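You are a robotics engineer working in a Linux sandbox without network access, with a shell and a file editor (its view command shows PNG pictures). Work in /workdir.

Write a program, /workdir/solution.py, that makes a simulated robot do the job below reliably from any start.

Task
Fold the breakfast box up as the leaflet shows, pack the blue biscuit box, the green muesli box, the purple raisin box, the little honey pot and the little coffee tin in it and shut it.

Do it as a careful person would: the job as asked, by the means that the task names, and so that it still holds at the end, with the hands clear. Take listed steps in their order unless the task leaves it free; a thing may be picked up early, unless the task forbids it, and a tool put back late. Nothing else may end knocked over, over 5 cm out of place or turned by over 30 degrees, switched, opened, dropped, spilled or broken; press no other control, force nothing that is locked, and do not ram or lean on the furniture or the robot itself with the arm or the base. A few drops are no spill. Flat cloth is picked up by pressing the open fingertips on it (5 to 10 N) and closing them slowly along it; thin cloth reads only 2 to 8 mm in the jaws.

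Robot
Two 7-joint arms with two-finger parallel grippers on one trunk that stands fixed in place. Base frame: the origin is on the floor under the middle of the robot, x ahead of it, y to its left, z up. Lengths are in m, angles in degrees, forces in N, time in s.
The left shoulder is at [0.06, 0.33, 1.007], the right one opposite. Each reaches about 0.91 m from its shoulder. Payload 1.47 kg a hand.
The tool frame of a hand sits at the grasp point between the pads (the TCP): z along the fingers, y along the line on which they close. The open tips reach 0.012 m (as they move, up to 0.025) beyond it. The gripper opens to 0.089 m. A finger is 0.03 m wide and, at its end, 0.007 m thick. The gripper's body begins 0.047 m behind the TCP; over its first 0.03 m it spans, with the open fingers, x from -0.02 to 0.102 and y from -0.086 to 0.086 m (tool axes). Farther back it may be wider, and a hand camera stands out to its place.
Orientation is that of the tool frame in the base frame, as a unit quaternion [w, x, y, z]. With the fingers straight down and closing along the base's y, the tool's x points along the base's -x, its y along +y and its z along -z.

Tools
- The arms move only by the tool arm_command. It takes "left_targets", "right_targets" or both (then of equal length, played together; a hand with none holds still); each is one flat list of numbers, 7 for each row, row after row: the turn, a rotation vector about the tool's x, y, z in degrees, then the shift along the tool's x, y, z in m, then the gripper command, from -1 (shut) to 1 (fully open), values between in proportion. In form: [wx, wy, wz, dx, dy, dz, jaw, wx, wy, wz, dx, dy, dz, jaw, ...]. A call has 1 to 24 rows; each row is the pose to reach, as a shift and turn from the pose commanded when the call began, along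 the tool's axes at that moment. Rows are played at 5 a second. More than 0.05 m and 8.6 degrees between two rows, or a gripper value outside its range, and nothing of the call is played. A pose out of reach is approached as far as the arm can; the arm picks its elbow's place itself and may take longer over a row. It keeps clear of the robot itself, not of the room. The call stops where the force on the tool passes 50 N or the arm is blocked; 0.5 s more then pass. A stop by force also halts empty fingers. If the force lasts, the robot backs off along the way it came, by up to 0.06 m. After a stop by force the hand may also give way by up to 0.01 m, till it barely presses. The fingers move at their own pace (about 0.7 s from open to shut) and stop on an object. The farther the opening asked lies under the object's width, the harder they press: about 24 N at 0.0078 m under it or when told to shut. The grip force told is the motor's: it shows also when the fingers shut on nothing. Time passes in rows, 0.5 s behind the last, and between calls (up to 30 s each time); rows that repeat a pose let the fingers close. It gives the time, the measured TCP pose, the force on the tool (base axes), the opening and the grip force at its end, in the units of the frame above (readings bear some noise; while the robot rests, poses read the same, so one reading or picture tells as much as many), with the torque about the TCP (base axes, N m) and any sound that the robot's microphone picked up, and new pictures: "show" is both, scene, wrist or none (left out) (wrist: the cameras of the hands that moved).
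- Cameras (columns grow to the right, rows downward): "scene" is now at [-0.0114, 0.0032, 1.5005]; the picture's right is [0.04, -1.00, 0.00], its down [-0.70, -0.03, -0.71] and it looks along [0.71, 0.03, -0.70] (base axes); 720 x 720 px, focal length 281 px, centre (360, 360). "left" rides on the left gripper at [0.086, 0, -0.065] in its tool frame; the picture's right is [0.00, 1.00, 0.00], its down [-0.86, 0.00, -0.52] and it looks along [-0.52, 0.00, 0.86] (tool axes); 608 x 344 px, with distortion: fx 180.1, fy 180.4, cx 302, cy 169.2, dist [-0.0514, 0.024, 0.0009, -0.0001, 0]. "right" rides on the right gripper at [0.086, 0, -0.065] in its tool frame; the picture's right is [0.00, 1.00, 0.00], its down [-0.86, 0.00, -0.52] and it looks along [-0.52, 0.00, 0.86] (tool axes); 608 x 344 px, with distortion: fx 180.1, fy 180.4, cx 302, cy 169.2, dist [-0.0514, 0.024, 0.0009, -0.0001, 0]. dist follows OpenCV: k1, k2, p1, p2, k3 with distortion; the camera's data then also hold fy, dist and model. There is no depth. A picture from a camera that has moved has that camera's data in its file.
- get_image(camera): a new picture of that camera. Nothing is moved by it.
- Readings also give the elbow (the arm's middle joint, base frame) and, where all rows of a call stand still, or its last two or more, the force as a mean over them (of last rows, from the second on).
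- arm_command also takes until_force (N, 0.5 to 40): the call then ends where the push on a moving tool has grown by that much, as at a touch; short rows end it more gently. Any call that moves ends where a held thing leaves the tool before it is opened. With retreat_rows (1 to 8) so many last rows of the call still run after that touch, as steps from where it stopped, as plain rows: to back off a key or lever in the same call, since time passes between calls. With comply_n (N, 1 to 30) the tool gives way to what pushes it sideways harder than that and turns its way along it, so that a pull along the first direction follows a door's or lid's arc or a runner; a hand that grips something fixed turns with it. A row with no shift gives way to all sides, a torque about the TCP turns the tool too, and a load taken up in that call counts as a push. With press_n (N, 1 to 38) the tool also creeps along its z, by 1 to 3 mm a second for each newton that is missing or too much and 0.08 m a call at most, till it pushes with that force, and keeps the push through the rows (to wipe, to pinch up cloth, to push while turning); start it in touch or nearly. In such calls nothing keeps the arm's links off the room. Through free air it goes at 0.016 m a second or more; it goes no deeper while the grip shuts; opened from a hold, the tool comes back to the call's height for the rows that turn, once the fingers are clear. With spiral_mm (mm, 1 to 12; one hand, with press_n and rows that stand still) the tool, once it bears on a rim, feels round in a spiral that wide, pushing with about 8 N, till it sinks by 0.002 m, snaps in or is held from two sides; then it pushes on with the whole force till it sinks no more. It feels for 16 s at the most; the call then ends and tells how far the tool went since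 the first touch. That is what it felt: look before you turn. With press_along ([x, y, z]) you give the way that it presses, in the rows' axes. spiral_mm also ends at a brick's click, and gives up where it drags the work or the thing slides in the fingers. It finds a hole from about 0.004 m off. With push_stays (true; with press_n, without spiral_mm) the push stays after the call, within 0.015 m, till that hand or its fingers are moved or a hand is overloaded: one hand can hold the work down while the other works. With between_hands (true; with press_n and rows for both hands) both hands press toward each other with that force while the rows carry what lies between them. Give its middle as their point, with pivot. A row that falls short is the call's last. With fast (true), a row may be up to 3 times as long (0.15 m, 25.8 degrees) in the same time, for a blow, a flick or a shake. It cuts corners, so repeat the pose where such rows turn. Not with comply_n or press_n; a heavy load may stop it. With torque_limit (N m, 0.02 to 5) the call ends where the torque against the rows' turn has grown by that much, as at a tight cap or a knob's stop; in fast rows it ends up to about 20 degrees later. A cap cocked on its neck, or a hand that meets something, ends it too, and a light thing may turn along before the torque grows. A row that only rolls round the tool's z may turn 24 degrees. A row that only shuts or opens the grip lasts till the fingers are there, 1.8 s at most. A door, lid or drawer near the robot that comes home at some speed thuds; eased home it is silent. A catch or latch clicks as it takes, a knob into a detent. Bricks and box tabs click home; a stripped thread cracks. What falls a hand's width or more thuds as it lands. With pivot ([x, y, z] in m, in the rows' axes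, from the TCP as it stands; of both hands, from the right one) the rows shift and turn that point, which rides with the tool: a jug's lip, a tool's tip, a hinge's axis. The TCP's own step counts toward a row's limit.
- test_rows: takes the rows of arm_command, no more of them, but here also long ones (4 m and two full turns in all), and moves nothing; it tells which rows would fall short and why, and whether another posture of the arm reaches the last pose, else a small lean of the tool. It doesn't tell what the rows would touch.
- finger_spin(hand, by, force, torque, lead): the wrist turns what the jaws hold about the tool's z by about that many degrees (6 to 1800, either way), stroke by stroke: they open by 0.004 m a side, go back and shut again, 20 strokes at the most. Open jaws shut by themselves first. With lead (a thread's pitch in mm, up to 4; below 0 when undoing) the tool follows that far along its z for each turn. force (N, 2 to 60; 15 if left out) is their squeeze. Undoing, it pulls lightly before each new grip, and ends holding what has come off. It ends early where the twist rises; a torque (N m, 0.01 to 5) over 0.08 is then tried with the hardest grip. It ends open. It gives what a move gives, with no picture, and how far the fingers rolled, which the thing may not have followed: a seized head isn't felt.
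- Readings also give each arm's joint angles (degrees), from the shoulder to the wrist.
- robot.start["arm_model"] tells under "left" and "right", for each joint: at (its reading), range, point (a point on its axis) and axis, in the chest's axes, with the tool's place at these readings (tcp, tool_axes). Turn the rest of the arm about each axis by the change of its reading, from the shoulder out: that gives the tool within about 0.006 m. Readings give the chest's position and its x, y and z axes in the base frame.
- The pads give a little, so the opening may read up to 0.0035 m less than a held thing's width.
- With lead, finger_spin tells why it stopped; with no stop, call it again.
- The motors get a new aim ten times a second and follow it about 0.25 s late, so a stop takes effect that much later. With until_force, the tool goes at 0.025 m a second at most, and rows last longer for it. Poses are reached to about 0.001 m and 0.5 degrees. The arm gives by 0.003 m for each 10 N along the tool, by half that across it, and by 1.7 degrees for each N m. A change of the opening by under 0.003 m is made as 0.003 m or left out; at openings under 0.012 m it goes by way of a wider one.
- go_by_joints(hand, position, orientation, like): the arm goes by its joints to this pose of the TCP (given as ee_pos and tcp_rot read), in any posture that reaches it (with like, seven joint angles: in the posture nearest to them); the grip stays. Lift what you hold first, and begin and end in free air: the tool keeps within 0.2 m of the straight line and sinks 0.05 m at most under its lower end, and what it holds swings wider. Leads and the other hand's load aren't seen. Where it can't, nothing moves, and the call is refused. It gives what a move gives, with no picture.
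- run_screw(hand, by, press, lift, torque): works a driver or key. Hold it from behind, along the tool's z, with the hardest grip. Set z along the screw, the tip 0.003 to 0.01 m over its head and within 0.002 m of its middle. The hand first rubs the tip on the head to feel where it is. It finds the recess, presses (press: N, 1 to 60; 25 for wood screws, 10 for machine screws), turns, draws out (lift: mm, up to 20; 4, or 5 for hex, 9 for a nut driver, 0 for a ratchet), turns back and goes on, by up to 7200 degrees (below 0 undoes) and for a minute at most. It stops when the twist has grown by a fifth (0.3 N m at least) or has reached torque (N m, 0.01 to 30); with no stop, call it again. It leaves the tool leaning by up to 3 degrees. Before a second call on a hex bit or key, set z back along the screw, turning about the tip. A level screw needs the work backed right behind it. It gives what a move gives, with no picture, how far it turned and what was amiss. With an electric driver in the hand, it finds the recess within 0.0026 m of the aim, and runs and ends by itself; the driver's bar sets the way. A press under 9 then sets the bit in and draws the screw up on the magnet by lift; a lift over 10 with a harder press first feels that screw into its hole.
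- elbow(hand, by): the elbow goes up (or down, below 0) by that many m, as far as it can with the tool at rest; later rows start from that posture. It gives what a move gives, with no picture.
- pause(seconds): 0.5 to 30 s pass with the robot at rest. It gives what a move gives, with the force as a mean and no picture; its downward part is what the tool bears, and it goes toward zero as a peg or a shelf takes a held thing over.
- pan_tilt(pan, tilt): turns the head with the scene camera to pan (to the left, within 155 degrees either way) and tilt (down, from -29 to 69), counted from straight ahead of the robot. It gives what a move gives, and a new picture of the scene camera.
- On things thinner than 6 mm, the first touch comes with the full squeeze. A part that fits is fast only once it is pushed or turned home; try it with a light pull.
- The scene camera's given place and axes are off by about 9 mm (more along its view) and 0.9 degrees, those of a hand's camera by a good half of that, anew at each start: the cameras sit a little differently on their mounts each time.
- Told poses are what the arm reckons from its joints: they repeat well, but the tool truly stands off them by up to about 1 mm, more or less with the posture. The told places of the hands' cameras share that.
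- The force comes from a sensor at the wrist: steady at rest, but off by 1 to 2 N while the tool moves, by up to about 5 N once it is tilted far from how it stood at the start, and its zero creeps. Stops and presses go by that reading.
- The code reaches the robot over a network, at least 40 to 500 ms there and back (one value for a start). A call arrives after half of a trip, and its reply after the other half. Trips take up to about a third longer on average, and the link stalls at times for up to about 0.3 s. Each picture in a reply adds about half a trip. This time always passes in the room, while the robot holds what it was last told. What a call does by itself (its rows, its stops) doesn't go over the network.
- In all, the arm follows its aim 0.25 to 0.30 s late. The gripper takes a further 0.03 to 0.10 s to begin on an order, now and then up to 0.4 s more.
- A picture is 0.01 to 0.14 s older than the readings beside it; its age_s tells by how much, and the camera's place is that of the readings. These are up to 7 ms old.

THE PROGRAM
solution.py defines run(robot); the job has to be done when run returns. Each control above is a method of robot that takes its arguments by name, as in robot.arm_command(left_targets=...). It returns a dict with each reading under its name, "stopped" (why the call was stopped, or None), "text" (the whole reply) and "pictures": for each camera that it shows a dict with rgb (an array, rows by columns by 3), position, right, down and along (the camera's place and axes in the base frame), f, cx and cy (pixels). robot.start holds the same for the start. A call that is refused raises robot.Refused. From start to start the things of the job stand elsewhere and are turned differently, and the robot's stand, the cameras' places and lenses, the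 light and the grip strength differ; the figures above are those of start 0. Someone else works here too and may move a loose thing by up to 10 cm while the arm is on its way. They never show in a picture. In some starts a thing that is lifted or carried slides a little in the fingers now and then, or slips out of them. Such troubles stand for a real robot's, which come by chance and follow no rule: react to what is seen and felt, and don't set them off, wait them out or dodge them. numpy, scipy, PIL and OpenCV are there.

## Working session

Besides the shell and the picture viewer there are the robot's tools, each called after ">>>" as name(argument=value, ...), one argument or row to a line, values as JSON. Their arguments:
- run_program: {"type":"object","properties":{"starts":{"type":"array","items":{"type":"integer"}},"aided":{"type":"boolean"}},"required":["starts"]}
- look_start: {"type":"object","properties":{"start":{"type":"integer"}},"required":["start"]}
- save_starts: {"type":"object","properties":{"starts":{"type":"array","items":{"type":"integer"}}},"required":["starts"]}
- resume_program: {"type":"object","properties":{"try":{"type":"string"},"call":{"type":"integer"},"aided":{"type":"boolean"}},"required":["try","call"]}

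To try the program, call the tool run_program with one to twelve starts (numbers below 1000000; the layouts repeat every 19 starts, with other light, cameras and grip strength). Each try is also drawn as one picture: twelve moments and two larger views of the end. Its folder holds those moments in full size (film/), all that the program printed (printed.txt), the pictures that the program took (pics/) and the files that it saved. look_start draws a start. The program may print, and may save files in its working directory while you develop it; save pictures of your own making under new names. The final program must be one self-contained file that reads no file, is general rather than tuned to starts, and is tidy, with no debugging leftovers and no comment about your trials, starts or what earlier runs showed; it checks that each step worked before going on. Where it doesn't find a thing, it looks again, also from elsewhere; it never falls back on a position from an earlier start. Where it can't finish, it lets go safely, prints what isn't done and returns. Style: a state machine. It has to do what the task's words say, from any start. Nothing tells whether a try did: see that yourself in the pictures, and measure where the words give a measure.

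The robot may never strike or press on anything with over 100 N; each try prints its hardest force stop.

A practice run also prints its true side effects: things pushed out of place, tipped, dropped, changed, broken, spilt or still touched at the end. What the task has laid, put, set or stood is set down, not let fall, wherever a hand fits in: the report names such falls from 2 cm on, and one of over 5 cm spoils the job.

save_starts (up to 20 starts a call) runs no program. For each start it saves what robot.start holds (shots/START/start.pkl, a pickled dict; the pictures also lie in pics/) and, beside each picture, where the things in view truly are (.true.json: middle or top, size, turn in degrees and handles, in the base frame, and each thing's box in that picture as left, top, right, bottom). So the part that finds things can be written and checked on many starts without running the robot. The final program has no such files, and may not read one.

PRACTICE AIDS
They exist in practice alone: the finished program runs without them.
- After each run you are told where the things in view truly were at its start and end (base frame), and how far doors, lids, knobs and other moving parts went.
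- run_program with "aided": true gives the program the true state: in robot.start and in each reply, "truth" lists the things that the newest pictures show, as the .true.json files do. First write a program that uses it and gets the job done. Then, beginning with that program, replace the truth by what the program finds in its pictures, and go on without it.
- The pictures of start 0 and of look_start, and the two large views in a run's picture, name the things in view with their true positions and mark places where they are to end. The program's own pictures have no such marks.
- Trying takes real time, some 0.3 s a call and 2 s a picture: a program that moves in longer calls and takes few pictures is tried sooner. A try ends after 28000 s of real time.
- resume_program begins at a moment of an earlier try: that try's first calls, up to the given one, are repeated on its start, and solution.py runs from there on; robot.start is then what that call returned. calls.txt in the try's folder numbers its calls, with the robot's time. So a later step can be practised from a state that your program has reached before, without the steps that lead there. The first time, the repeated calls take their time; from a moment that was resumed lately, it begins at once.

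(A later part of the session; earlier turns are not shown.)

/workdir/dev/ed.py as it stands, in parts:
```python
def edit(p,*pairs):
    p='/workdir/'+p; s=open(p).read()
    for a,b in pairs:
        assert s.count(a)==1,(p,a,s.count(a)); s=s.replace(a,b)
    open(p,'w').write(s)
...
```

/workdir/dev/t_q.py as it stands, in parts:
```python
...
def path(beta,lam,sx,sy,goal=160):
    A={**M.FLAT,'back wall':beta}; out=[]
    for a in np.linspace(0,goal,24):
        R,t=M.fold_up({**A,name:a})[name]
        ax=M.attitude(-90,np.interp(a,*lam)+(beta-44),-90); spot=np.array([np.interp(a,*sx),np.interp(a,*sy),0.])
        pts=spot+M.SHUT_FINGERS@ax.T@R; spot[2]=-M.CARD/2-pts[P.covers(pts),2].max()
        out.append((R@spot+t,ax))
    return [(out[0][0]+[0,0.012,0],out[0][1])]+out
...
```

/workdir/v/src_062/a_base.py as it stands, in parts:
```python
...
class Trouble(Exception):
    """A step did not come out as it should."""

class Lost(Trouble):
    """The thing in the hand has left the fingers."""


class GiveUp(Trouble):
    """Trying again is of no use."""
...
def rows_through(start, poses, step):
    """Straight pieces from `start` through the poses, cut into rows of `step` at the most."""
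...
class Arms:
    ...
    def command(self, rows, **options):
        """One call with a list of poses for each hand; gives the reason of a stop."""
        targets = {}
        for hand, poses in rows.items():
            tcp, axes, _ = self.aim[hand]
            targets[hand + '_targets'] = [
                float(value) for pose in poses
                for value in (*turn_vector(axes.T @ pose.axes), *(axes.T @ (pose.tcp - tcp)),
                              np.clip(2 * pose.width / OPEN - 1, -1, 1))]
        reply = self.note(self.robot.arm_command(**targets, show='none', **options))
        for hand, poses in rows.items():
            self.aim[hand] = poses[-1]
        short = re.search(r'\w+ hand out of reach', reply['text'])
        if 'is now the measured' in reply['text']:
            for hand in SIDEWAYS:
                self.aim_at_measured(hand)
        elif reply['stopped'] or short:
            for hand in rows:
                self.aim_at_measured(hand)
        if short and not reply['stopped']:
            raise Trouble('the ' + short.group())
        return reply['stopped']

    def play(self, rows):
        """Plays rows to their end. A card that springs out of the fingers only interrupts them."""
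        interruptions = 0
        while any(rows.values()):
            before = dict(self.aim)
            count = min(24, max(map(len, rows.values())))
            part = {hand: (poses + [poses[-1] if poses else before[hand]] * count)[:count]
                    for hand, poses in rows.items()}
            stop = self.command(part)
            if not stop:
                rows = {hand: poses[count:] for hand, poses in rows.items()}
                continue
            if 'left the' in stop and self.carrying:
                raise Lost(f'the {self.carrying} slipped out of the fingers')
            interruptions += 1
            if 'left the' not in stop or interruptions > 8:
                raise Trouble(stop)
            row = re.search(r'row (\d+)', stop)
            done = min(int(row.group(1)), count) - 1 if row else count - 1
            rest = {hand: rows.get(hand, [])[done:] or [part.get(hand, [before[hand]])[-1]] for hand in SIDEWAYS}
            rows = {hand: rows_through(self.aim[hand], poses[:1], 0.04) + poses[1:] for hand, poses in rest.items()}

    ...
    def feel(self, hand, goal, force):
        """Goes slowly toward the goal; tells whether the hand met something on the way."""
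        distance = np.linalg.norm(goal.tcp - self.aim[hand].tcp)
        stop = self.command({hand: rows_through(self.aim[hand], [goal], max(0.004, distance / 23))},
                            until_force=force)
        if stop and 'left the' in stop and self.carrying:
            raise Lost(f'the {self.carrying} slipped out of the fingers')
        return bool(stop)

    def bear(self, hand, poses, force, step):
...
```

```bash
cd /workdir && for p in "165 378 386" "167 323 329" "167 363 369" "171 372 378" "171 385 391"; do set -- $p; echo "# $1"; awk -v a=$2 -v b=$3 '$1+0>=a && $1+0<=b' runs/062_start$1/log.txt | sed -E 's/ q\[[^]]*\]//g' | cut -c1-200; done; python3 - <<'EOF'
import re,glob,numpy as np
lo=np.array([-175,-116,-175,-3,-175,-95,-175]);hi=np.array([175,118,175,181,175,178,175])
from collections import Counter
C=Counter()
for d in sorted(glob.glob('/workdir/runs/062_*')):
    st=''
    for l in open(d+'/log.txt'):
        if l.startswith('=='): st=l.split()[1]
        for h,q in re.findall(r' ([lr])\([^)]*\) F\([^)]*\) w\d+ q\[([^\]]*)\]',l):
            q=np.array([float(x) for x in q.split(',')]); m=np.minimum(q-lo,hi-q)
            if m.min()<12: C[(st,h,int(m.argmin())+1,l.split()[1],d[-3:])]+=1
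for k,v in sorted(C.items()): print(k,v)
EOF
```

```text
# 165
378 move_thing>look_closely pic:left
379 carry>travel l(-390,83,100) F(0,-1,0) w57
380 carry>feel l(-390,83,9) F(0,-1,0) w57
381 move_thing>carry l(-389,83,7) F(0,-1,0) w38
382 move_thing>carry l(-181,-5,75) F(0,-1,0) w28 coffee(-179,-5,9;71,0)  ## stopped in row 24 (left hand): the held thing left the tool
383 release>feel l(-180,-6,19) F(0,-1,1) w28  ## stopped in row 16 (left hand): touch
384 recover>release l(-181,-5,90) F(0,-1,0) w40
385 go_home>travel l(-503,-151,219) F(0,-1,0) w89
386 go_home>travel l(-518,-158,219) F(0,0,0) w89
# 167
323 carry>travel l(-365,183,104) F(0,0,0) w89
324 carry>feel l(-365,183,14) F(0,-1,0) w89
325 move_thing>carry l(-365,183,8) F(0,-1,0) w70
326 move_thing>carry l(-277,93,33) F(0,-1,-1) w60 biscuit(-309,125,9;-82,0)  ## stopped in row 12 (left hand): the held thing left the tool
327 release>feel l(-277,93,0) F(-1,0,1) w60
328 recover>release l(-277,92,73) F(0,0,0) w72
329 go_home>travel l(-493,-62,219) F(0,-1,0) w89
# 167
363 carry>travel l(-334,298,100) F(0,-1,0) w57
364 carry>feel l(-334,299,10) F(0,-1,0) w57
365 move_thing>carry l(-334,299,7) F(0,-1,0) w38
366 move_thing>carry l(-181,-1,35) F(0,0,0) w28 coffee(-208,51,9;-100,0)  ## stopped in row 21 (left hand): the held thing left the tool
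367 release>feel l(-181,-1,0) F(0,-1,0) w28
368 recover>release l(-182,-2,70) F(0,-1,0) w40
369 go_home>travel l(-464,-57,220) F(0,-1,0) w89
# 171
372 carry>travel l(-488,199,101) F(-1,0,0) w57
373 carry>feel l(-488,200,10) F(-1,1,0) w57
374 move_thing>carry l(-488,200,7) F(-1,0,0) w38
375 move_thing>carry l(-304,76,34) F(-1,0,0) w28 coffee(-355,96,10;-118,0)  ## stopped in row 14 (left hand): the held thing left the tool
376 release>feel l(-304,76,1) F(-1,0,1) w28
377 recover>release l(-304,76,71) F(-1,0,0) w40
378 go_home>travel l(-514,-133,220) F(-1,0,0) w88
# 171
385 carry>travel l(-354,95,101) F(-1,0,0) w56
386 carry>feel l(-354,95,11) F(-1,0,1) w56
387 move_thing>carry l(-354,95,8) F(-1,0,1) w38
388 move_thing>carry l(-199,5,36) F(-1,0,0) w26 coffee(-228,21,10;141,0)  ## stopped in row 20 (left hand): the held thing left the tool
389 release>feel l(-199,6,20) F(-1,0,1) w26  ## stopped in row 6 (left hand): touch
390 recover>release l(-199,6,91) F(-1,0,0) w38
391 go_home>travel l(-514,-132,220) F(-1,0,0) w89
('back_wall', 'l', 3, 'go_home>travel', '150') 1
('back_wall', 'l', 3, 'work>travel', '150') 2
('ears', 'l', 1, 'go_home>travel', '167') 1
('ears', 'l', 1, 'go_home>travel', '170') 1
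('ears', 'l', 3, 'bring_box>travel', '170') 1
('ears', 'r', 1, 'go_home>travel', '164') 1
('ears', 'r', 1, 'go_home>travel', '166') 1
('front_wall', 'l', 1, 'go_home>travel', '171') 1
('lid_edges', 'l', 4, 'lid_edges>work', '165') 1
('lid_edges', 'l', 4, 'lid_edges>work', '184') 1
('lid_edges', 'l', 4, 'work>travel', '165') 2
('lid_edges', 'l', 4, 'work>travel', '184') 2
('lid_edges', 'r', 1, 'go_home>travel', '161') 2
('lid_edges', 'r', 1, 'go_home>travel', '163') 1
('lid_edges', 'r', 1, 'go_home>travel', '167') 1
('lid_edges', 'r', 1, 'go_home>travel', '184') 2
('shutting', 'l', 1, 'go_home>travel', '150') 1
('shutting', 'l', 1, 'go_home>travel', '164') 1
('shutting', 'l', 3, 'bring_box>travel', '164') 1
('sides', 'l', 7, 'sides>work', '173') 1
('sides', 'l', 7, 'work>bear', '173') 1
('sides', 'l', 7, 'work>feel', '173') 1
('sides', 'l', 7, 'work>pause', '173') 1
('sides', 'r', 1, 'go_home>travel', '150') 1
('sides', 'r', 1, 'go_home>travel', '161') 1
('sides', 'r', 1, 'go_home>travel', '166') 1
('sides', 'r', 1, 'go_home>travel', '167') 1
```

```bash
cd /workdir && grep -H "carry.*left the tool\|set_down.*left the tool" runs/*/log.txt | sed -E 's/ q\[[^]]*\]//g; s/runs.//; s/.log.txt//; s/move_thing>//; s/the held thing left the tool//; s/F\([^)]*\)//' | cut -c1-150; grep -n "^def carrying_plan" -B1 -A22 src/c_plans.py; grep -n "CARRY_HEIGHT =" src/*.py; grep -n "^THINGS" -B14 -A10 src/b_vision.py; grep -n "^def find_thing" -B48 -A50 src/b_vision.py
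```

```text
038_start64:318 carry l(-180,-5,54)  w60 biscuit(-187,16,9;4,0)  ## stopped in row 24 (left hand): 
054_start145:339 carry l(-277,28,32)  w60  ## stopped in row 6 (left hand): 
054_start149:318 carry l(-180,-5,69)  w60 biscuit(-183,-3,10;2,0)  ## stopped in row 18 (left hand): 
054_start149:347 carry l(-208,23,35)  w40 raisin(-257,75,9;37,0)  ## stopped in row 16 (left hand): 
062_start165:382 carry l(-181,-5,75)  w28 coffee(-179,-5,9;71,0)  ## stopped in row 24 (left hand): 
062_start167:326 carry l(-277,93,33)  w60 biscuit(-309,125,9;-82,0)  ## stopped in row 12 (left hand): 
062_start167:366 carry l(-181,-1,35)  w28 coffee(-208,51,9;-100,0)  ## stopped in row 21 (left hand): 
062_start171:375 carry l(-304,76,34)  w28 coffee(-355,96,10;-118,0)  ## stopped in row 14 (left hand): 
062_start171:388 carry l(-199,5,36)  w26 coffee(-228,21,10;141,0)  ## stopped in row 20 (left hand): 
391-
392:def carrying_plan(hand, thing, place, axes, way, goal):
393-    """Takes a thing, carries it low over the table and through the frames `way`, and sets it down at `goal`."""
394-    stops = [gripping(thing, frame, axes) for frame in (place.moved(dz=CARRY_HEIGHT), *way)]
395-    path = [pose for start, end in zip(stops, stops[1:]) for pose in (*swing_through(hand, start, end), end)]
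396-    return taking_plan(hand, thing, place, axes) + [
397-        stroke(hand, stops[:1] * 2 + path, 0.025, grip=grip_width(thing, axes)),
398-        Move('set down', {hand: [gripping(thing, goal, axes, 0.003)]})]
399-
400-
401-def looking_pose(box, spot, camera, height):
402-    """A pose from which the hand's camera looks down on a spot in the box frame."""
403-    return box.pose([*spot, height] - 0.045 * heading(camera), attitude(camera, 12, camera + 180), OPEN)
404-
405-
406-def hand_balls(hand, pose):
407-    """The hand and forearm as balls: x, y, z and radius."""
408-    finger, knuckle, tip = pose.width / 2 + 0.006, 0.02 + 0.42 * pose.width, tip_length(pose.width)
409-    balls = np.array([ball for side in (-1, 1) for ball in (
410-        (0, side * finger, tip - 0.014, 0.015), (0, side * finger, tip - 0.035, 0.015),
411-        (0, side * knuckle, -0.06, 0.026), (0.075, side * 0.02, -0.075, 0.03))]
412-        + [(0, 0, z, 0.048) for z in (-0.1, -0.15, -0.2, -0.265)])
413-    balls[:, :3] = pose.tcp + balls[:, :3] @ pose.axes.T
414-    wrist = balls[-1, :3]
src/c_plans.py:5:CARRY_HEIGHT = 0.028
92-    for panel, (axes, shift) in zip(PANELS.values(), placed.values()):
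93-        rim, normals = panel.rim @ axes.T + shift, panel.normals[panel.side] @ axes.T
94-        across = np.cross(np.cross(axes[:, 2], normals), rim - eye)
95-        across /= np.linalg.norm(across, axis=1, keepdims=True)
96-        cut_hidden = ((eye - rim) * normals).sum(axis=1, keepdims=True) < 0
97-        points.append(rim + cut_hidden * axes[:, 2] * CARD / 2 * np.sign((eye - shift) @ axes[:, 2]))
98-        outward.append(across * np.sign((across * normals).sum(axis=1, keepdims=True)))
99-    rim = Rim(np.vstack(points), np.vstack(outward))
100-    seen = first_hit(placed, eye, rim.points) > 1 - 0.005 / np.linalg.norm(rim.points - eye, axis=1)
101-    return Rim(*(part[seen] for part in rim))
102-
103-
104-Thing = namedtuple('Thing', 'name colour length width height round slot')
105-
106:THINGS = (
107-    Thing('blue biscuit box', 'blue', 0.070, 0.040, 0.020, False, (-0.043, 0.026)),
108-    Thing('green muesli box', 'green', 0.060, 0.040, 0.020, False, (0.047, 0.026)),
109-    Thing('purple raisin box', 'purple', 0.050, 0.035, 0.018, False, (0.0, -0.024)),
110-    Thing('little honey pot', 'gold', 0.036, 0.036, 0.020, True, (0.062, -0.024)),
111-    Thing('little coffee tin', 'red', 0.038, 0.038, 0.020, True, (-0.062, -0.024)),
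112-)
113-LABEL_RADIUS = 0.015
114-
115-
116-# ---------------------------------------------------------------- seeing
368-        low = np.ones(self.grid.shape, np.uint8)
369-        for outline in cv2.findContours(white, cv2.RETR_EXTERNAL, cv2.CHAIN_APPROX_SIMPLE)[0]:
370-            if cv2.contourArea(outline) * self.grid.cell ** 2 > 0.015:
371-                cv2.fillConvexPoly(low, cv2.convexHull(outline), 0)
372-        self.free = cv2.distanceTransform(low, cv2.DIST_L2, 5) * self.grid.cell
373-
374-    def clearance(self, balls):
375-        """How far the balls keep from the leaflet and the walls."""
376-        return (self.grid.look_up(self.free, balls) - balls[:, 3]).min()
377-
378-
379-def colour_signal(rgb, thing, cell):
380-    """An image in which the thing's top stands out: a pot or tin by its white label, a box by its colour.
381-
382-    Glare pales a colour, so a bluish tint counts for more where it is bright.
383-    """
384-    red, green, blue = np.moveaxis(rgb, -1, 0)
385-    if thing.round:
386-        white = np.minimum(np.maximum(2 * blue - red, 0), np.minimum(red, green))
387-        label = cv2.morphologyEx(white, cv2.MORPH_CLOSE, disc(0.003 / cell))
388-        return cv2.morphologyEx(label, cv2.MORPH_TOPHAT, disc(0.022 / cell))
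389-    tint = {'blue': np.minimum(blue - red, 2 * (blue - green)) / 2, 'purple': np.minimum(red, blue) - green,
390-            'green': green - np.maximum(red, blue)}[thing.colour]
391-    tint = np.maximum(cv2.blur(tint, (3, 3)), 0)
392-    if thing.colour != 'green':
393-        tint *= np.interp(green, [2.2, 3.4], [1, 4])
394-    return cv2.morphologyEx(tint, cv2.MORPH_CLOSE, disc(0.012 / cell))
395-
396-
397-def top_pattern(thing, yaw, cell, ring):
398-    """Weights that take the mean over the thing's top less the mean over a ring around it.
399-
400-    Of a round thing's ring only the sector toward `yaw` counts, if that is given.
401-    """
402-    half = int((np.hypot(thing.length, thing.width) / 2 + ring + 0.001) / cell)
403-    x, y = (np.indices((2 * half + 1,) * 2) - half) * cell
404-    along, across = x * cosd(yaw or 0) + y * sind(yaw or 0), y * cosd(yaw or 0) - x * sind(yaw or 0)
405-    if thing.round:
406-        beyond = np.hypot(x, y) - LABEL_RADIUS
407-    else:
408-        beyond = np.maximum(np.abs(along) - thing.length / 2, np.abs(across) - thing.width / 2)
409-    top = np.clip(0.5 - beyond / cell, 0, 1)
410-    around = np.clip(0.5 - (beyond - ring) / cell, 0, 1) - top
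411-    if thing.round and yaw is not None:
412-        around *= along > 2 * np.abs(across)
413-    return (top / top.sum() - around / around.sum()).astype(np.float32)
414-
415-
416:def find_thing(view, thing, grid, floor, allowed=True):
417-    """The frame of a thing that lies on the level `floor`, or None."""
418-    rgb = view.from_above(grid, floor + thing.height) / view.tone
419-    signal = colour_signal(rgb, thing, grid.cell)
420-    allowed = allowed & cv2.erode(rgb.any(axis=-1).astype(np.uint8), disc((thing.length / 2 + 0.004) / grid.cell),
421-                                  borderValue=0).astype(bool)
422-
423-    def matches(yaws, ring):
424-        return np.array([cv2.filter2D(signal, -1, top_pattern(thing, yaw, grid.cell, ring)) for yaw in yaws])
425-
426-    def best_of(yaws, ring):
427-        contrasts = matches(yaws, ring) * allowed
428-        which, *cell = np.unravel_index(contrasts.argmax(), contrasts.shape)
429-        return yaws[which], tuple(cell), contrasts.max()
430-
431-    if thing.round:
432-        red, green, blue = np.moveaxis(cv2.blur(rgb, (3, 3)), -1, 0)
433-        redness = cv2.dilate(np.minimum(red - 2 * green + blue, red - 2 * blue + green), disc(0.026 / grid.cell))
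434-        cream = cv2.GaussianBlur(green - blue, (0, 0), 0.006 / grid.cell) > 0.02
435-        closed = matches(range(0, 360, 45), 0.005).min(axis=0) > 0.5
436-        allowed = allowed & cream & closed & ((redness > 0.25) == (thing.colour == 'red'))
437-    yaw, cell, contrast = best_of([None], 0.005) if thing.round else best_of(np.arange(0, 180, 12), 0.02)
438-    if contrast < (0.8 if thing.round else 0.11):
439-        return None
440-    if not thing.round:
441-        allowed = allowed & (np.linalg.norm(np.moveaxis(np.indices(grid.shape), 0, -1) - cell, axis=-1)
442-                             < 0.008 / grid.cell)
443-        yaw, cell, _ = best_of(yaw + np.arange(-10, 10.1, 1), 0.005)
444-    return Frame(*(grid.low + np.array(cell) * grid.cell), floor, yaw or 0.0)
```

```bash
cd /workdir && grep -n "Lost" src/*.py dev/harness.py dev/dry.py; python3 - <<'EOF'
import sys
sys.path.insert(0,'dev')
from ed import edit
edit('src/a_base.py',
('''class Lost(Trouble):
    """The thing in the hand has left the fingers."""


''',''),
("""        if short and not reply['stopped']:
            raise Trouble('the ' + short.group())
""","""        if short and not reply['stopped']:
            raise Trouble('the ' + short.group())
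        if self.carrying and 'left the' in (reply['stopped'] or ''):
            lost, self.carrying = self.carrying, None
            raise Trouble(f'the {lost} slipped out of the fingers')
"""),
("""            if 'left the' in stop and self.carrying:
                raise Lost(f'the {self.carrying} slipped out of the fingers')
""",""),
("""        stop = self.command({hand: rows_through(self.aim[hand], [goal], max(0.004, distance / 23))},
                            until_force=force)
        if stop and 'left the' in stop and self.carrying:
            raise Lost(f'the {self.carrying} slipped out of the fingers')
        return bool(stop)
""","""        rows = rows_through(self.aim[hand], [goal], max(0.004, distance / 23))
        return bool(self.command({hand: rows}, until_force=force))
"""))
EOF
./build.sh; awk 'length>120' dev/main.py; diff v/main_062.py dev/main.py; python3 -m pyflakes dev/main.py 2>&1 | head
```

```text
src/a_base.py:23:class Lost(Trouble):
src/a_base.py:288:                raise Lost(f'the {self.carrying} slipped out of the fingers')
src/a_base.py:341:            raise Lost(f'the {self.carrying} slipped out of the fingers')
23,26d22
< class Lost(Trouble):
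<     """The thing in the hand has left the fingers."""
< 
< 
272a269,271
>         if self.carrying and 'left the' in (reply['stopped'] or ''):
>             lost, self.carrying = self.carrying, None
>             raise Trouble(f'the {lost} slipped out of the fingers')
287,288d285
<             if 'left the' in stop and self.carrying:
<                 raise Lost(f'the {self.carrying} slipped out of the fingers')
338,342c335,336
<         stop = self.command({hand: rows_through(self.aim[hand], [goal], max(0.004, distance / 23))},
<                             until_force=force)
<         if stop and 'left the' in stop and self.carrying:
<             raise Lost(f'the {self.carrying} slipped out of the fingers')
<         return bool(stop)
---
>         rows = rows_through(self.aim[hand], [goal], max(0.004, distance / 23))
>         return bool(self.command({hand: rows}, until_force=force))
python3.13: No module named pyflakes
```

```bash
cd /workdir && cp dev/main.py solution.py && cp dev/main.py v/main_063.py && rm -rf v/src_063 && cp -r src v/src_063 && python3 -c "import solution" && rm -rf __pycache__ && md5sum solution.py
```

```text
19bf1d21344de3bf8a4d1cfad0f01b2e  solution.py
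```

>>> run_program(
  starts=[190,191,193,194,196,198,199,201,203,205,207,208],
)

```text
start 190: the program ran to its end; ended at 1210 s after 410 calls; force stops 0; side effects: none; picture: runs/063_start190/film.png
truly, at the start (base frame, m): breakfast box middle [0.688, -0.184, 0.741], turned 69.0 degrees; blue biscuit box middle [0.635, 0.131, 0.75], turned -9.0 degrees; breakfast box inside top [0.686, -0.183, 0.743], turned 69.0 degrees; green muesli box middle [0.705, -0.433, 0.75], turned 91.0 degrees; purple raisin box middle [0.58, 0.374, 0.749], turned -167.0 degrees; little honey pot middle [0.623, -0.404, 0.75], turned 122.0 degrees; little coffee tin middle [0.615, 0.241, 0.75], turned -127.0 degrees; breakfast box left lid wing middle [0.477, -0.227, 0.741], turned to 0.0 degrees (shut 90.0, open 0.0); breakfast box lid flap middle [0.445, -0.091, 0.741], turned to 0.0 degrees (shut 90.0, open 0.0); breakfast box lid middle [0.521, -0.12, 0.741], turned to -0.0 degrees (shut 90.0, open 0.0); breakfast box left back ear middle [0.557, -0.269, 0.741], turned to 0.0 degrees (shut 90.0, open 0.0); breakfast box back wall middle [0.602, -0.151, 0.741], turned to -0.0 degrees (shut 90.0, open 0.0); breakfast box right lid wing middle [0.56, -0.011, 0.741], turned to 0.0 degrees (shut 90.0, open 0.0); breakfast box left side middle [0.642, -0.302, 0.741], turned to 0.0 degrees (shut 90.0, open 0.0); breakfast box right back ear middle [0.648, -0.033, 0.741], turned to 0.0 degrees (shut 90.0, open 0.0)
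truly, at the end (base frame, m): breakfast box middle [0.563, -0.103, 0.741], turned -1.0 degrees; blue biscuit box middle [0.523, -0.076, 0.753], turned -1.0 degrees; breakfast box inside top [0.563, -0.101, 0.743], turned -1.0 degrees; green muesli box middle [0.612, -0.079, 0.753], turned 0.0 degrees; purple raisin box middle [0.565, -0.129, 0.752], turned 179.0 degrees; little honey pot middle [0.627, -0.129, 0.753], turned 92.0 degrees; little coffee tin middle [0.503, -0.128, 0.753], turned 171.0 degrees; breakfast box wall top middle [0.563, -0.167, 0.792], turned to 85.5 degrees (shut 90.0, open 0.0); breakfast box left side middle [0.461, -0.102, 0.767], turned to 89.2 degrees (shut 90.0, open 0.0); breakfast box left lid wing middle [0.467, -0.099, 0.773], turned to 93.5 degrees (shut 90.0, open 0.0); breakfast box front wall middle [0.563, -0.17, 0.767], turned to 89.4 degrees (shut 90.0, open 0.0); breakfast box inner wall middle [0.563, -0.163, 0.767], turned to 93.6 degrees (shut 90.0, open 0.0); breakfast box lid flap middle [0.563, -0.159, 0.771], turned to 88.9 degrees (shut 90.0, open 0.0)
truly, parts that move: breakfast box left lid wing turns from 90 (shut) to 0 (open) degrees: 0 at the start, 0 to 157.6 on the way, 93.5 at the end; breakfast box lid flap turns from 90 (shut) to 0 (open) degrees: 0 at the start, -0.4 to 114.1 on the way, 88.9 at the end; breakfast box lid turns from 90 (shut) to 0 (open) degrees: -0 at the start, -1.3 to 91 on the way, 91 at the end; breakfast box left back ear turns from 90 (shut) to 0 (open) degrees: 0 at the start, -2.4 to 152.5 on the way, 89.5 at the end; breakfast box back wall turns from 90 (shut) to 0 (open) degrees: -0 at the start, -1.4 to 90.5 on the way, 88.8 at the end; breakfast box right lid wing turns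 from 90 (shut) to 0 (open) degrees: 0 at the start, 0 to 155.1 on the way, 91 at the end; breakfast box left side turns from 90 (shut) to 0 (open) degrees: 0 at the start, 0 to 135.6 on the way, 89.2 at the end; breakfast box right back ear turns from 90 (shut) to 0 (open) degrees: 0 at the start, -0.8 to 151.7 on the way, 89.5 at the end
The box is folded, packed and shut.

start 191: the program ran to its end; ended at 1166 s after 420 calls; force stops 0; side effects: none; picture: runs/063_start191/film.png
truly, at the start (base frame, m): breakfast box middle [0.54, -0.076, 0.741], turned -108.0 degrees; blue biscuit box middle [0.628, 0.173, 0.75], turned -70.0 degrees; breakfast box inside top [0.541, -0.077, 0.743], turned -108.0 degrees; green muesli box middle [0.472, -0.298, 0.75], turned -179.0 degrees; purple raisin box middle [0.702, 0.077, 0.749], turned -178.0 degrees; little honey pot middle [0.464, -0.46, 0.75], turned -60.0 degrees; little coffee tin middle [0.521, 0.215, 0.75], turned -81.0 degrees; breakfast box right side middle [0.5, -0.197, 0.741], turned to 0.0 degrees (shut 90.0, open 0.0); breakfast box right back ear middle [0.587, -0.225, 0.741], turned to 0.0 degrees (shut 90.0, open 0.0); breakfast box left front ear middle [0.491, 0.073, 0.741], turned to -0.0 degrees (shut 90.0, open 0.0); breakfast box right front ear middle [0.413, -0.168, 0.741], turned to -0.0 degrees (shut 90.0, open 0.0); breakfast box right lid wing middle [0.676, -0.242, 0.741], turned to 0.0 degrees (shut 90.0, open 0.0); breakfast box left side middle [0.579, 0.044, 0.741], turned to 0.0 degrees (shut 90.0, open 0.0); breakfast box inner wall middle [0.399, -0.03, 0.741], turned to -0.0 degrees (shut 90.0, open 0.0); breakfast box wall top middle [0.426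, -0.039, 0.741], turned to -0.0 degrees (shut 90.0, open 0.0); breakfast box front wall middle [0.453, -0.048, 0.741], turned to -0.0 degrees (shut 90.0, open 0.0)
truly, at the end (base frame, m): breakfast box middle [0.512, -0.102, 0.741], turned -1.0 degrees; blue biscuit box middle [0.469, -0.074, 0.753], turned 179.0 degrees; breakfast box inside top [0.512, -0.1, 0.743], turned -1.0 degrees; green muesli box middle [0.558, -0.077, 0.753], turned 178.0 degrees; purple raisin box middle [0.51, -0.124, 0.752], turned -1.0 degrees; little honey pot middle [0.573, -0.129, 0.753], turned -97.0 degrees; little coffee tin middle [0.448, -0.127, 0.753], turned -145.0 degrees; breakfast box wall top middle [0.51, -0.166, 0.792], turned to 87.5 degrees (shut 90.0, open 0.0); breakfast box front wall middle [0.51, -0.169, 0.767], turned to 89.4 degrees (shut 90.0, open 0.0); breakfast box lid flap middle [0.51, -0.157, 0.774], turned to 88.4 degrees (shut 90.0, open 0.0); breakfast box inner wall middle [0.51, -0.162, 0.767], turned to 91.7 degrees (shut 90.0, open 0.0); breakfast box left side middle [0.41, -0.1, 0.767], turned to 89.4 degrees (shut 90.0, open 0.0); breakfast box left lid wing middle [0.415, -0.096, 0.775], turned to 92.5 degrees (shut 90.0, open 0.0); breakfast box lid middle [0.512, -0.095, 0.793], turned to 91.0 degrees (shut 90.0, open 0.0)
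truly, parts that move: breakfast box right side turns from 90 (shut) to 0 (open) degrees: 0 at the start, 0 to 136.1 on the way, 89.3 at the end; breakfast box right back ear turns from 90 (shut) to 0 (open) degrees: 0 at the start, -3.1 to 152 on the way, 89.4 at the end; breakfast box left front ear turns from 90 (shut) to 0 (open) degrees: -0 at the start, -3.4 to 146.1 on the way, 89.6 at the end; breakfast box right front ear turns from 90 (shut) to 0 (open) degrees: -0 at the start, -3.2 to 142.9 on the way, 89.6 at the end; breakfast box right lid wing turns from 90 (shut) to 0 (open) degrees: 0 at the start, 0 to 146.4 on the way, 87.8 at the end; breakfast box left side turns from 90 (shut) to 0 (open) degrees: 0 at the start, 0 to 136.2 on the way, 89.4 at the end; breakfast box inner wall turns from 90 (shut) to 0 (open) degrees: -0 at the start, -0 to 109.1 on the way, 91.7 at the end; breakfast box wall top turns from 90 (shut) to 0 (open) degrees: -0 at the start, -0 to 98.2 on the way, 87.5 at the end
Trouble in folding the ears in: the blue biscuit box slipped out of the fingers
Trouble in packing the things: the left hand has not got hold
The box is folded, packed and shut.

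start 193: the program ran to its end; ended at 1223 s after 435 calls; force stops 0; side effects: none; picture: runs/063_start193/film.png
truly, at the start (base frame, m): breakfast box middle [0.554, 0.089, 0.741], turned -115.0 degrees; blue biscuit box middle [0.617, 0.302, 0.75], turned -68.0 degrees; breakfast box inside top [0.556, 0.088, 0.743], turned -115.0 degrees; green muesli box middle [0.687, -0.219, 0.75], turned -80.0 degrees; purple raisin box middle [0.782, 0.273, 0.749], turned 20.0 degrees; little honey pot middle [0.609, -0.217, 0.75], turned 60.0 degrees; little coffee tin middle [0.471, 0.416, 0.75], turned -53.0 degrees; breakfast box inner wall middle [0.42, 0.151, 0.741], turned to -0.0 degrees (shut 90.0, open 0.0); breakfast box left front ear middle [0.523, 0.242, 0.741], turned to -0.0 degrees (shut 90.0, open 0.0); breakfast box wall top middle [0.445, 0.139, 0.741], turned to -0.0 degrees (shut 90.0, open 0.0); breakfast box front wall middle [0.471, 0.127, 0.741], turned to -0.0 degrees (shut 90.0, open 0.0); breakfast box left side middle [0.607, 0.204, 0.741], turned to 0.0 degrees (shut 90.0, open 0.0); breakfast box right front ear middle [0.417, 0.012, 0.741], turned to -0.0 degrees (shut 90.0, open 0.0); breakfast box left back ear middle [0.69, 0.166, 0.741], turned to 0.0 degrees (shut 90.0, open 0.0); breakfast box right side middle [0.501, -0.026, 0.741], turned to 0.0 degrees (shut 90.0, open 0.0); breakfast box back wall middle [0.637, 0.051, 0.741], turned to -0.0 degrees (shut 90.0, open 0.0)
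truly, at the end (base frame, m): breakfast box inside top [0.513, -0.1, 0.743], turned 0.0 degrees; little coffee tin middle [0.449, -0.127, 0.753], turned -113.0 degrees; breakfast box wall top middle [0.512, -0.166, 0.792], turned to 85.9 degrees (shut 90.0, open 0.0); breakfast box front wall middle [0.512, -0.169, 0.767], turned to 89.4 degrees (shut 90.0, open 0.0); breakfast box inner wall middle [0.512, -0.162, 0.767], turned to 93.3 degrees (shut 90.0, open 0.0); breakfast box lid flap middle [0.512, -0.157, 0.773], turned to 87.9 degrees (shut 90.0, open 0.0); breakfast box left side middle [0.411, -0.102, 0.767], turned to 89.2 degrees (shut 90.0, open 0.0); breakfast box left lid wing middle [0.416, -0.098, 0.774], turned to 92.3 degrees (shut 90.0, open 0.0); breakfast box lid middle [0.513, -0.095, 0.793], turned to 91.6 degrees (shut 90.0, open 0.0)
truly, parts that move: breakfast box inner wall turns from 90 (shut) to 0 (open) degrees: -0 at the start, -0 to 109.4 on the way, 93.3 at the end; breakfast box left front ear turns from 90 (shut) to 0 (open) degrees: -0 at the start, -2.8 to 146 on the way, 89.6 at the end; breakfast box wall top turns from 90 (shut) to 0 (open) degrees: -0 at the start, -0 to 97.3 on the way, 85.9 at the end; breakfast box front wall turns from 90 (shut) to 0 (open) degrees: -0 at the start, -0.2 to 90.8 on the way, 89.4 at the end; breakfast box left side turns from 90 (shut) to 0 (open) degrees: 0 at the start, 0 to 135.8 on the way, 89.2 at the end; breakfast box right front ear turns from 90 (shut) to 0 (open) degrees: -0 at the start, -0.6 to 144.2 on the way, 89.6 at the end; breakfast box left back ear turns from 90 (shut) to 0 (open) degrees: 0 at the start, -2.8 to 151.7 on the way, 89.4 at the end; breakfast box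 right side turns from 90 (shut) to 0 (open) degrees: 0 at the start, 0 to 134.5 on the way, 89.2 at the end
Trouble in packing the things: the right hand has not got hold
The box is folded, packed and shut.

start 194: the program ran to its end; ended at 1189 s after 426 calls; force stops 0; side effects: none; picture: runs/063_start194/film.png
truly, at the start (base frame, m): breakfast box middle [0.588, -0.153, 0.741], turned -101.0 degrees; blue biscuit box middle [0.489, 0.08, 0.75], turned -44.0 degrees; breakfast box inside top [0.59, -0.153, 0.743], turned -101.0 degrees; green muesli box middle [0.471, -0.388, 0.75], turned -11.0 degrees; purple raisin box middle [0.575, 0.2, 0.749], turned -111.0 degrees; little honey pot middle [0.694, -0.378, 0.75], turned 11.0 degrees; little coffee tin middle [0.649, 0.052, 0.75], turned 71.0 degrees; breakfast box left front ear middle [0.521, -0.011, 0.741], turned to -0.0 degrees (shut 90.0, open 0.0); breakfast box left side middle [0.612, -0.029, 0.741], turned to 0.0 degrees (shut 90.0, open 0.0); breakfast box inner wall middle [0.443, -0.125, 0.741], turned to -0.0 degrees (shut 90.0, open 0.0); breakfast box wall top middle [0.47, -0.13, 0.741], turned to -0.0 degrees (shut 90.0, open 0.0); breakfast box front wall middle [0.498, -0.136, 0.741], turned to -0.0 degrees (shut 90.0, open 0.0); breakfast box right front ear middle [0.473, -0.26, 0.741], turned to -0.0 degrees (shut 90.0, open 0.0); breakfast box left back ear middle [0.701, -0.046, 0.741], turned to 0.0 degrees (shut 90.0, open 0.0); breakfast box right side middle [0.564, -0.277, 0.741], turned to 0.0 degrees (shut 90.0, open 0.0); breakfast box back wall middle [0.678, -0.17, 0.741], turned to -0.0 degrees (shut 90.0, open 0.0)
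truly, at the end (base frame, m): breakfast box middle [0.507, -0.104, 0.741], turned -1.0 degrees; blue biscuit box middle [0.467, -0.079, 0.753], turned 179.0 degrees; breakfast box inside top [0.507, -0.102, 0.743], turned -1.0 degrees; green muesli box middle [0.555, -0.079, 0.753], turned 0.0 degrees; purple raisin box middle [0.508, -0.129, 0.752], turned 180.0 degrees; little honey pot middle [0.57, -0.13, 0.753], turned -50.0 degrees; little coffee tin middle [0.447, -0.129, 0.753], turned -1.0 degrees; breakfast box wall top middle [0.506, -0.167, 0.792], turned to 86.5 degrees (shut 90.0, open 0.0); breakfast box front wall middle [0.506, -0.17, 0.767], turned to 89.4 degrees (shut 90.0, open 0.0); breakfast box inner wall middle [0.506, -0.163, 0.767], turned to 92.6 degrees (shut 90.0, open 0.0); breakfast box lid flap middle [0.506, -0.159, 0.772], turned to 88.5 degrees (shut 90.0, open 0.0); breakfast box left side middle [0.405, -0.103, 0.767], turned to 89.4 degrees (shut 90.0, open 0.0); breakfast box left lid wing middle [0.411, -0.099, 0.773], turned to 93.7 degrees (shut 90.0, open 0.0); breakfast box lid middle [0.507, -0.097, 0.792], turned to 91.3 degrees (shut 90.0, open 0.0)
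truly, parts that move: breakfast box left front ear turns from 90 (shut) to 0 (open) degrees: -0 at the start, -3.2 to 142.2 on the way, 89.6 at the end; breakfast box left side turns from 90 (shut) to 0 (open) degrees: 0 at the start, 0 to 136.1 on the way, 89.4 at the end; breakfast box inner wall turns from 90 (shut) to 0 (open) degrees: -0 at the start, -0 to 108.8 on the way, 92.6 at the end; breakfast box wall top turns from 90 (shut) to 0 (open) degrees: -0 at the start, -0 to 97.7 on the way, 86.5 at the end; breakfast box front wall turns from 90 (shut) to 0 (open) degrees: -0 at the start, -0.1 to 90.7 on the way, 89.4 at the end; breakfast box right front ear turns from 90 (shut) to 0 (open) degrees: -0 at the start, -2.8 to 145.5 on the way, 89.6 at the end; breakfast box left back ear turns from 90 (shut) to 0 (open) degrees: 0 at the start, -3.2 to 154.3 on the way, 89.8 at the end; breakfast box right side turns from 90 (shut) to 0 (open) degrees: 0 at the start, 0 to 135.9 on the way, 89.2 at the end
Trouble in folding the sides up: the little coffee tin slipped out of the fingers
Trouble in packing the things: the little coffee tin slipped out of the fingers
The box is folded, packed and shut.

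start 196: the program ran to its end; ended at 1219 s after 411 calls; force stops 0; side effects: none; picture: runs/063_start196/film.png
truly, at the start (base frame, m): breakfast box middle [0.58, -0.097, 0.741], turned -84.0 degrees; blue biscuit box middle [0.592, 0.131, 0.75], turned -69.0 degrees; breakfast box inside top [0.582, -0.097, 0.743], turned -84.0 degrees; green muesli box middle [0.593, -0.397, 0.75], turned 18.0 degrees; purple raisin box middle [0.689, 0.126, 0.749], turned -171.0 degrees; little honey pot middle [0.67, -0.388, 0.75], turned 150.0 degrees; little coffee tin middle [0.788, 0.119, 0.75], turned 87.0 degrees; breakfast box right front ear middle [0.502, -0.233, 0.741], turned to -0.0 degrees (shut 90.0, open 0.0); breakfast box inner wall middle [0.433, -0.114, 0.741], turned to -0.0 degrees (shut 90.0, open 0.0); breakfast box wall top middle [0.46, -0.111, 0.741], turned to -0.0 degrees (shut 90.0, open 0.0); breakfast box front wall middle [0.489, -0.108, 0.741], turned to -0.0 degrees (shut 90.0, open 0.0); breakfast box right side middle [0.594, -0.223, 0.741], turned to 0.0 degrees (shut 90.0, open 0.0); breakfast box left front ear middle [0.474, 0.018, 0.741], turned to -0.0 degrees (shut 90.0, open 0.0); breakfast box right back ear middle [0.685, -0.213, 0.741], turned to 0.0 degrees (shut 90.0, open 0.0)
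truly, at the end (base frame, m): breakfast box middle [0.559, -0.103, 0.741], turned -1.0 degrees; blue biscuit box middle [0.519, -0.081, 0.753], turned 179.0 degrees; breakfast box inside top [0.559, -0.101, 0.743], turned -1.0 degrees; green muesli box middle [0.606, -0.078, 0.753], turned 0.0 degrees; purple raisin box middle [0.56, -0.13, 0.752], turned 180.0 degrees; little honey pot middle [0.622, -0.13, 0.753], turned 120.0 degrees; little coffee tin middle [0.497, -0.131, 0.753], turned 27.0 degrees; breakfast box wall top middle [0.558, -0.167, 0.792], turned to 85.7 degrees (shut 90.0, open 0.0); breakfast box left side middle [0.457, -0.102, 0.767], turned to 89.4 degrees (shut 90.0, open 0.0); breakfast box left lid wing middle [0.462, -0.099, 0.773], turned to 91.3 degrees (shut 90.0, open 0.0); breakfast box front wall middle [0.558, -0.17, 0.767], turned to 89.4 degrees (shut 90.0, open 0.0); breakfast box inner wall middle [0.558, -0.163, 0.767], turned to 93.5 degrees (shut 90.0, open 0.0); breakfast box lid flap middle [0.558, -0.159, 0.771], turned to 88.9 degrees (shut 90.0, open 0.0)
truly, parts that move: breakfast box right front ear turns from 90 (shut) to 0 (open) degrees: -0 at the start, -1.2 to 144.1 on the way, 89.6 at the end; breakfast box inner wall turns from 90 (shut) to 0 (open) degrees: -0 at the start, -0 to 108.9 on the way, 93.5 at the end; breakfast box wall top turns from 90 (shut) to 0 (open) degrees: -0 at the start, -0 to 98.2 on the way, 85.7 at the end; breakfast box front wall turns from 90 (shut) to 0 (open) degrees: -0 at the start, -0.1 to 90.7 on the way, 89.4 at the end; breakfast box right side turns from 90 (shut) to 0 (open) degrees: 0 at the start, 0 to 134.9 on the way, 89.2 at the end; breakfast box left front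 ear turns from 90 (shut) to 0 (open) degrees: -0 at the start, -4.2 to 142.7 on the way, 89.6 at the end; breakfast box right back ear turns from 90 (shut) to 0 (open) degrees: 0 at the start, -1.2 to 152 on the way, 89.5 at the end; breakfast box back wall turns from 90 (shut) to 0 (open) degrees: -0 at the start, -1.4 to 90.5 on the way, 88.9 at the end
The box is folded, packed and shut.

start 198: the program ran to its end; ended at 1144 s after 401 calls; force stops 0; side effects: none; picture: runs/063_start198/film.png
truly, at the start (base frame, m): breakfast box middle [0.571, -0.028, 0.741], turned -63.0 degrees; blue biscuit box middle [0.518, 0.386, 0.75], turned -123.0 degrees; breakfast box inside top [0.572, -0.027, 0.743], turned -63.0 degrees; green muesli box middle [0.585, -0.259, 0.75], turned 7.0 degrees; purple raisin box middle [0.668, 0.274, 0.749], turned 178.0 degrees; little honey pot middle [0.595, -0.393, 0.75], turned 48.0 degrees; little coffee tin middle [0.471, 0.196, 0.75], turned -46.0 degrees; breakfast box inner wall middle [0.439, -0.095, 0.741], turned to -0.0 degrees (shut 90.0, open 0.0); breakfast box wall top middle [0.464, -0.082, 0.741], turned to -0.0 degrees (shut 90.0, open 0.0); breakfast box front wall middle [0.489, -0.069, 0.741], turned to -0.0 degrees (shut 90.0, open 0.0); breakfast box right front ear middle [0.545, -0.182, 0.741], turned to -0.0 degrees (shut 90.0, open 0.0); breakfast box left side middle [0.513, 0.085, 0.741], turned to 0.0 degrees (shut 90.0, open 0.0); breakfast box left front ear middle [0.431, 0.043, 0.741], turned to -0.0 degrees (shut 90.0, open 0.0); breakfast box left back ear middle [0.595, 0.126, 0.741], turned to 0.0 degrees (shut 90.0, open 0.0); breakfast box right side middle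 [0.628, -0.141, 0.741], turned to 0.0 degrees (shut 90.0, open 0.0); breakfast box left lid wing middle [0.68, 0.157, 0.741], turned to 0.0 degrees (shut 90.0, open 0.0)
truly, at the end (base frame, m): breakfast box middle [0.51, -0.102, 0.741], turned -1.0 degrees; blue biscuit box middle [0.467, -0.075, 0.753], turned 179.0 degrees; breakfast box inside top [0.51, -0.1, 0.743], turned -1.0 degrees; green muesli box middle [0.557, -0.075, 0.753], turned 179.0 degrees; purple raisin box middle [0.511, -0.126, 0.752], turned 179.0 degrees; little honey pot middle [0.572, -0.128, 0.753], turned 17.0 degrees; little coffee tin middle [0.447, -0.126, 0.753], turned -108.0 degrees; breakfast box wall top middle [0.509, -0.165, 0.792], turned to 86.4 degrees (shut 90.0, open 0.0); breakfast box front wall middle [0.509, -0.168, 0.767], turned to 89.4 degrees (shut 90.0, open 0.0); breakfast box inner wall middle [0.509, -0.161, 0.767], turned to 92.7 degrees (shut 90.0, open 0.0); breakfast box lid flap middle [0.509, -0.157, 0.772], turned to 87.8 degrees (shut 90.0, open 0.0); breakfast box left side middle [0.408, -0.101, 0.767], turned to 89.5 degrees (shut 90.0, open 0.0); breakfast box left lid wing middle [0.414, -0.097, 0.774], turned to 91.6 degrees (shut 90.0, open 0.0); breakfast box lid middle [0.51, -0.094, 0.792], turned to 91.8 degrees (shut 90.0, open 0.0)
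truly, parts that move: breakfast box inner wall turns from 90 (shut) to 0 (open) degrees: -0 at the start, -0 to 109.6 on the way, 92.7 at the end; breakfast box wall top turns from 90 (shut) to 0 (open) degrees: -0 at the start, -0 to 97.6 on the way, 86.4 at the end; breakfast box front wall turns from 90 (shut) to 0 (open) degrees: -0 at the start, -0.5 to 90.8 on the way, 89.4 at the end; breakfast box right front ear turns from 90 (shut) to 0 (open) degrees: -0 at the start, -2.1 to 144.5 on the way, 89.6 at the end; breakfast box left side turns from 90 (shut) to 0 (open) degrees: 0 at the start, 0 to 136.1 on the way, 89.5 at the end; breakfast box left front ear turns from 90 (shut) to 0 (open) degrees: -0 at the start, -3.2 to 144.6 on the way, 89.6 at the end; breakfast box left back ear turns from 90 (shut) to 0 (open) degrees: 0 at the start, -3.2 to 153.5 on the way, 89.4 at the end; breakfast box right side turns from 90 (shut) to 0 (open) degrees: 0 at the start, 0 to 135.4 on the way, 89.2 at the end
Trouble in folding the ears in: the little coffee tin slipped out of the fingers
The box is folded, packed and shut.

start 199: the program ran to its end; ended at 1176 s after 376 calls; force stops 0; side effects: none; picture: runs/063_start199/film.png
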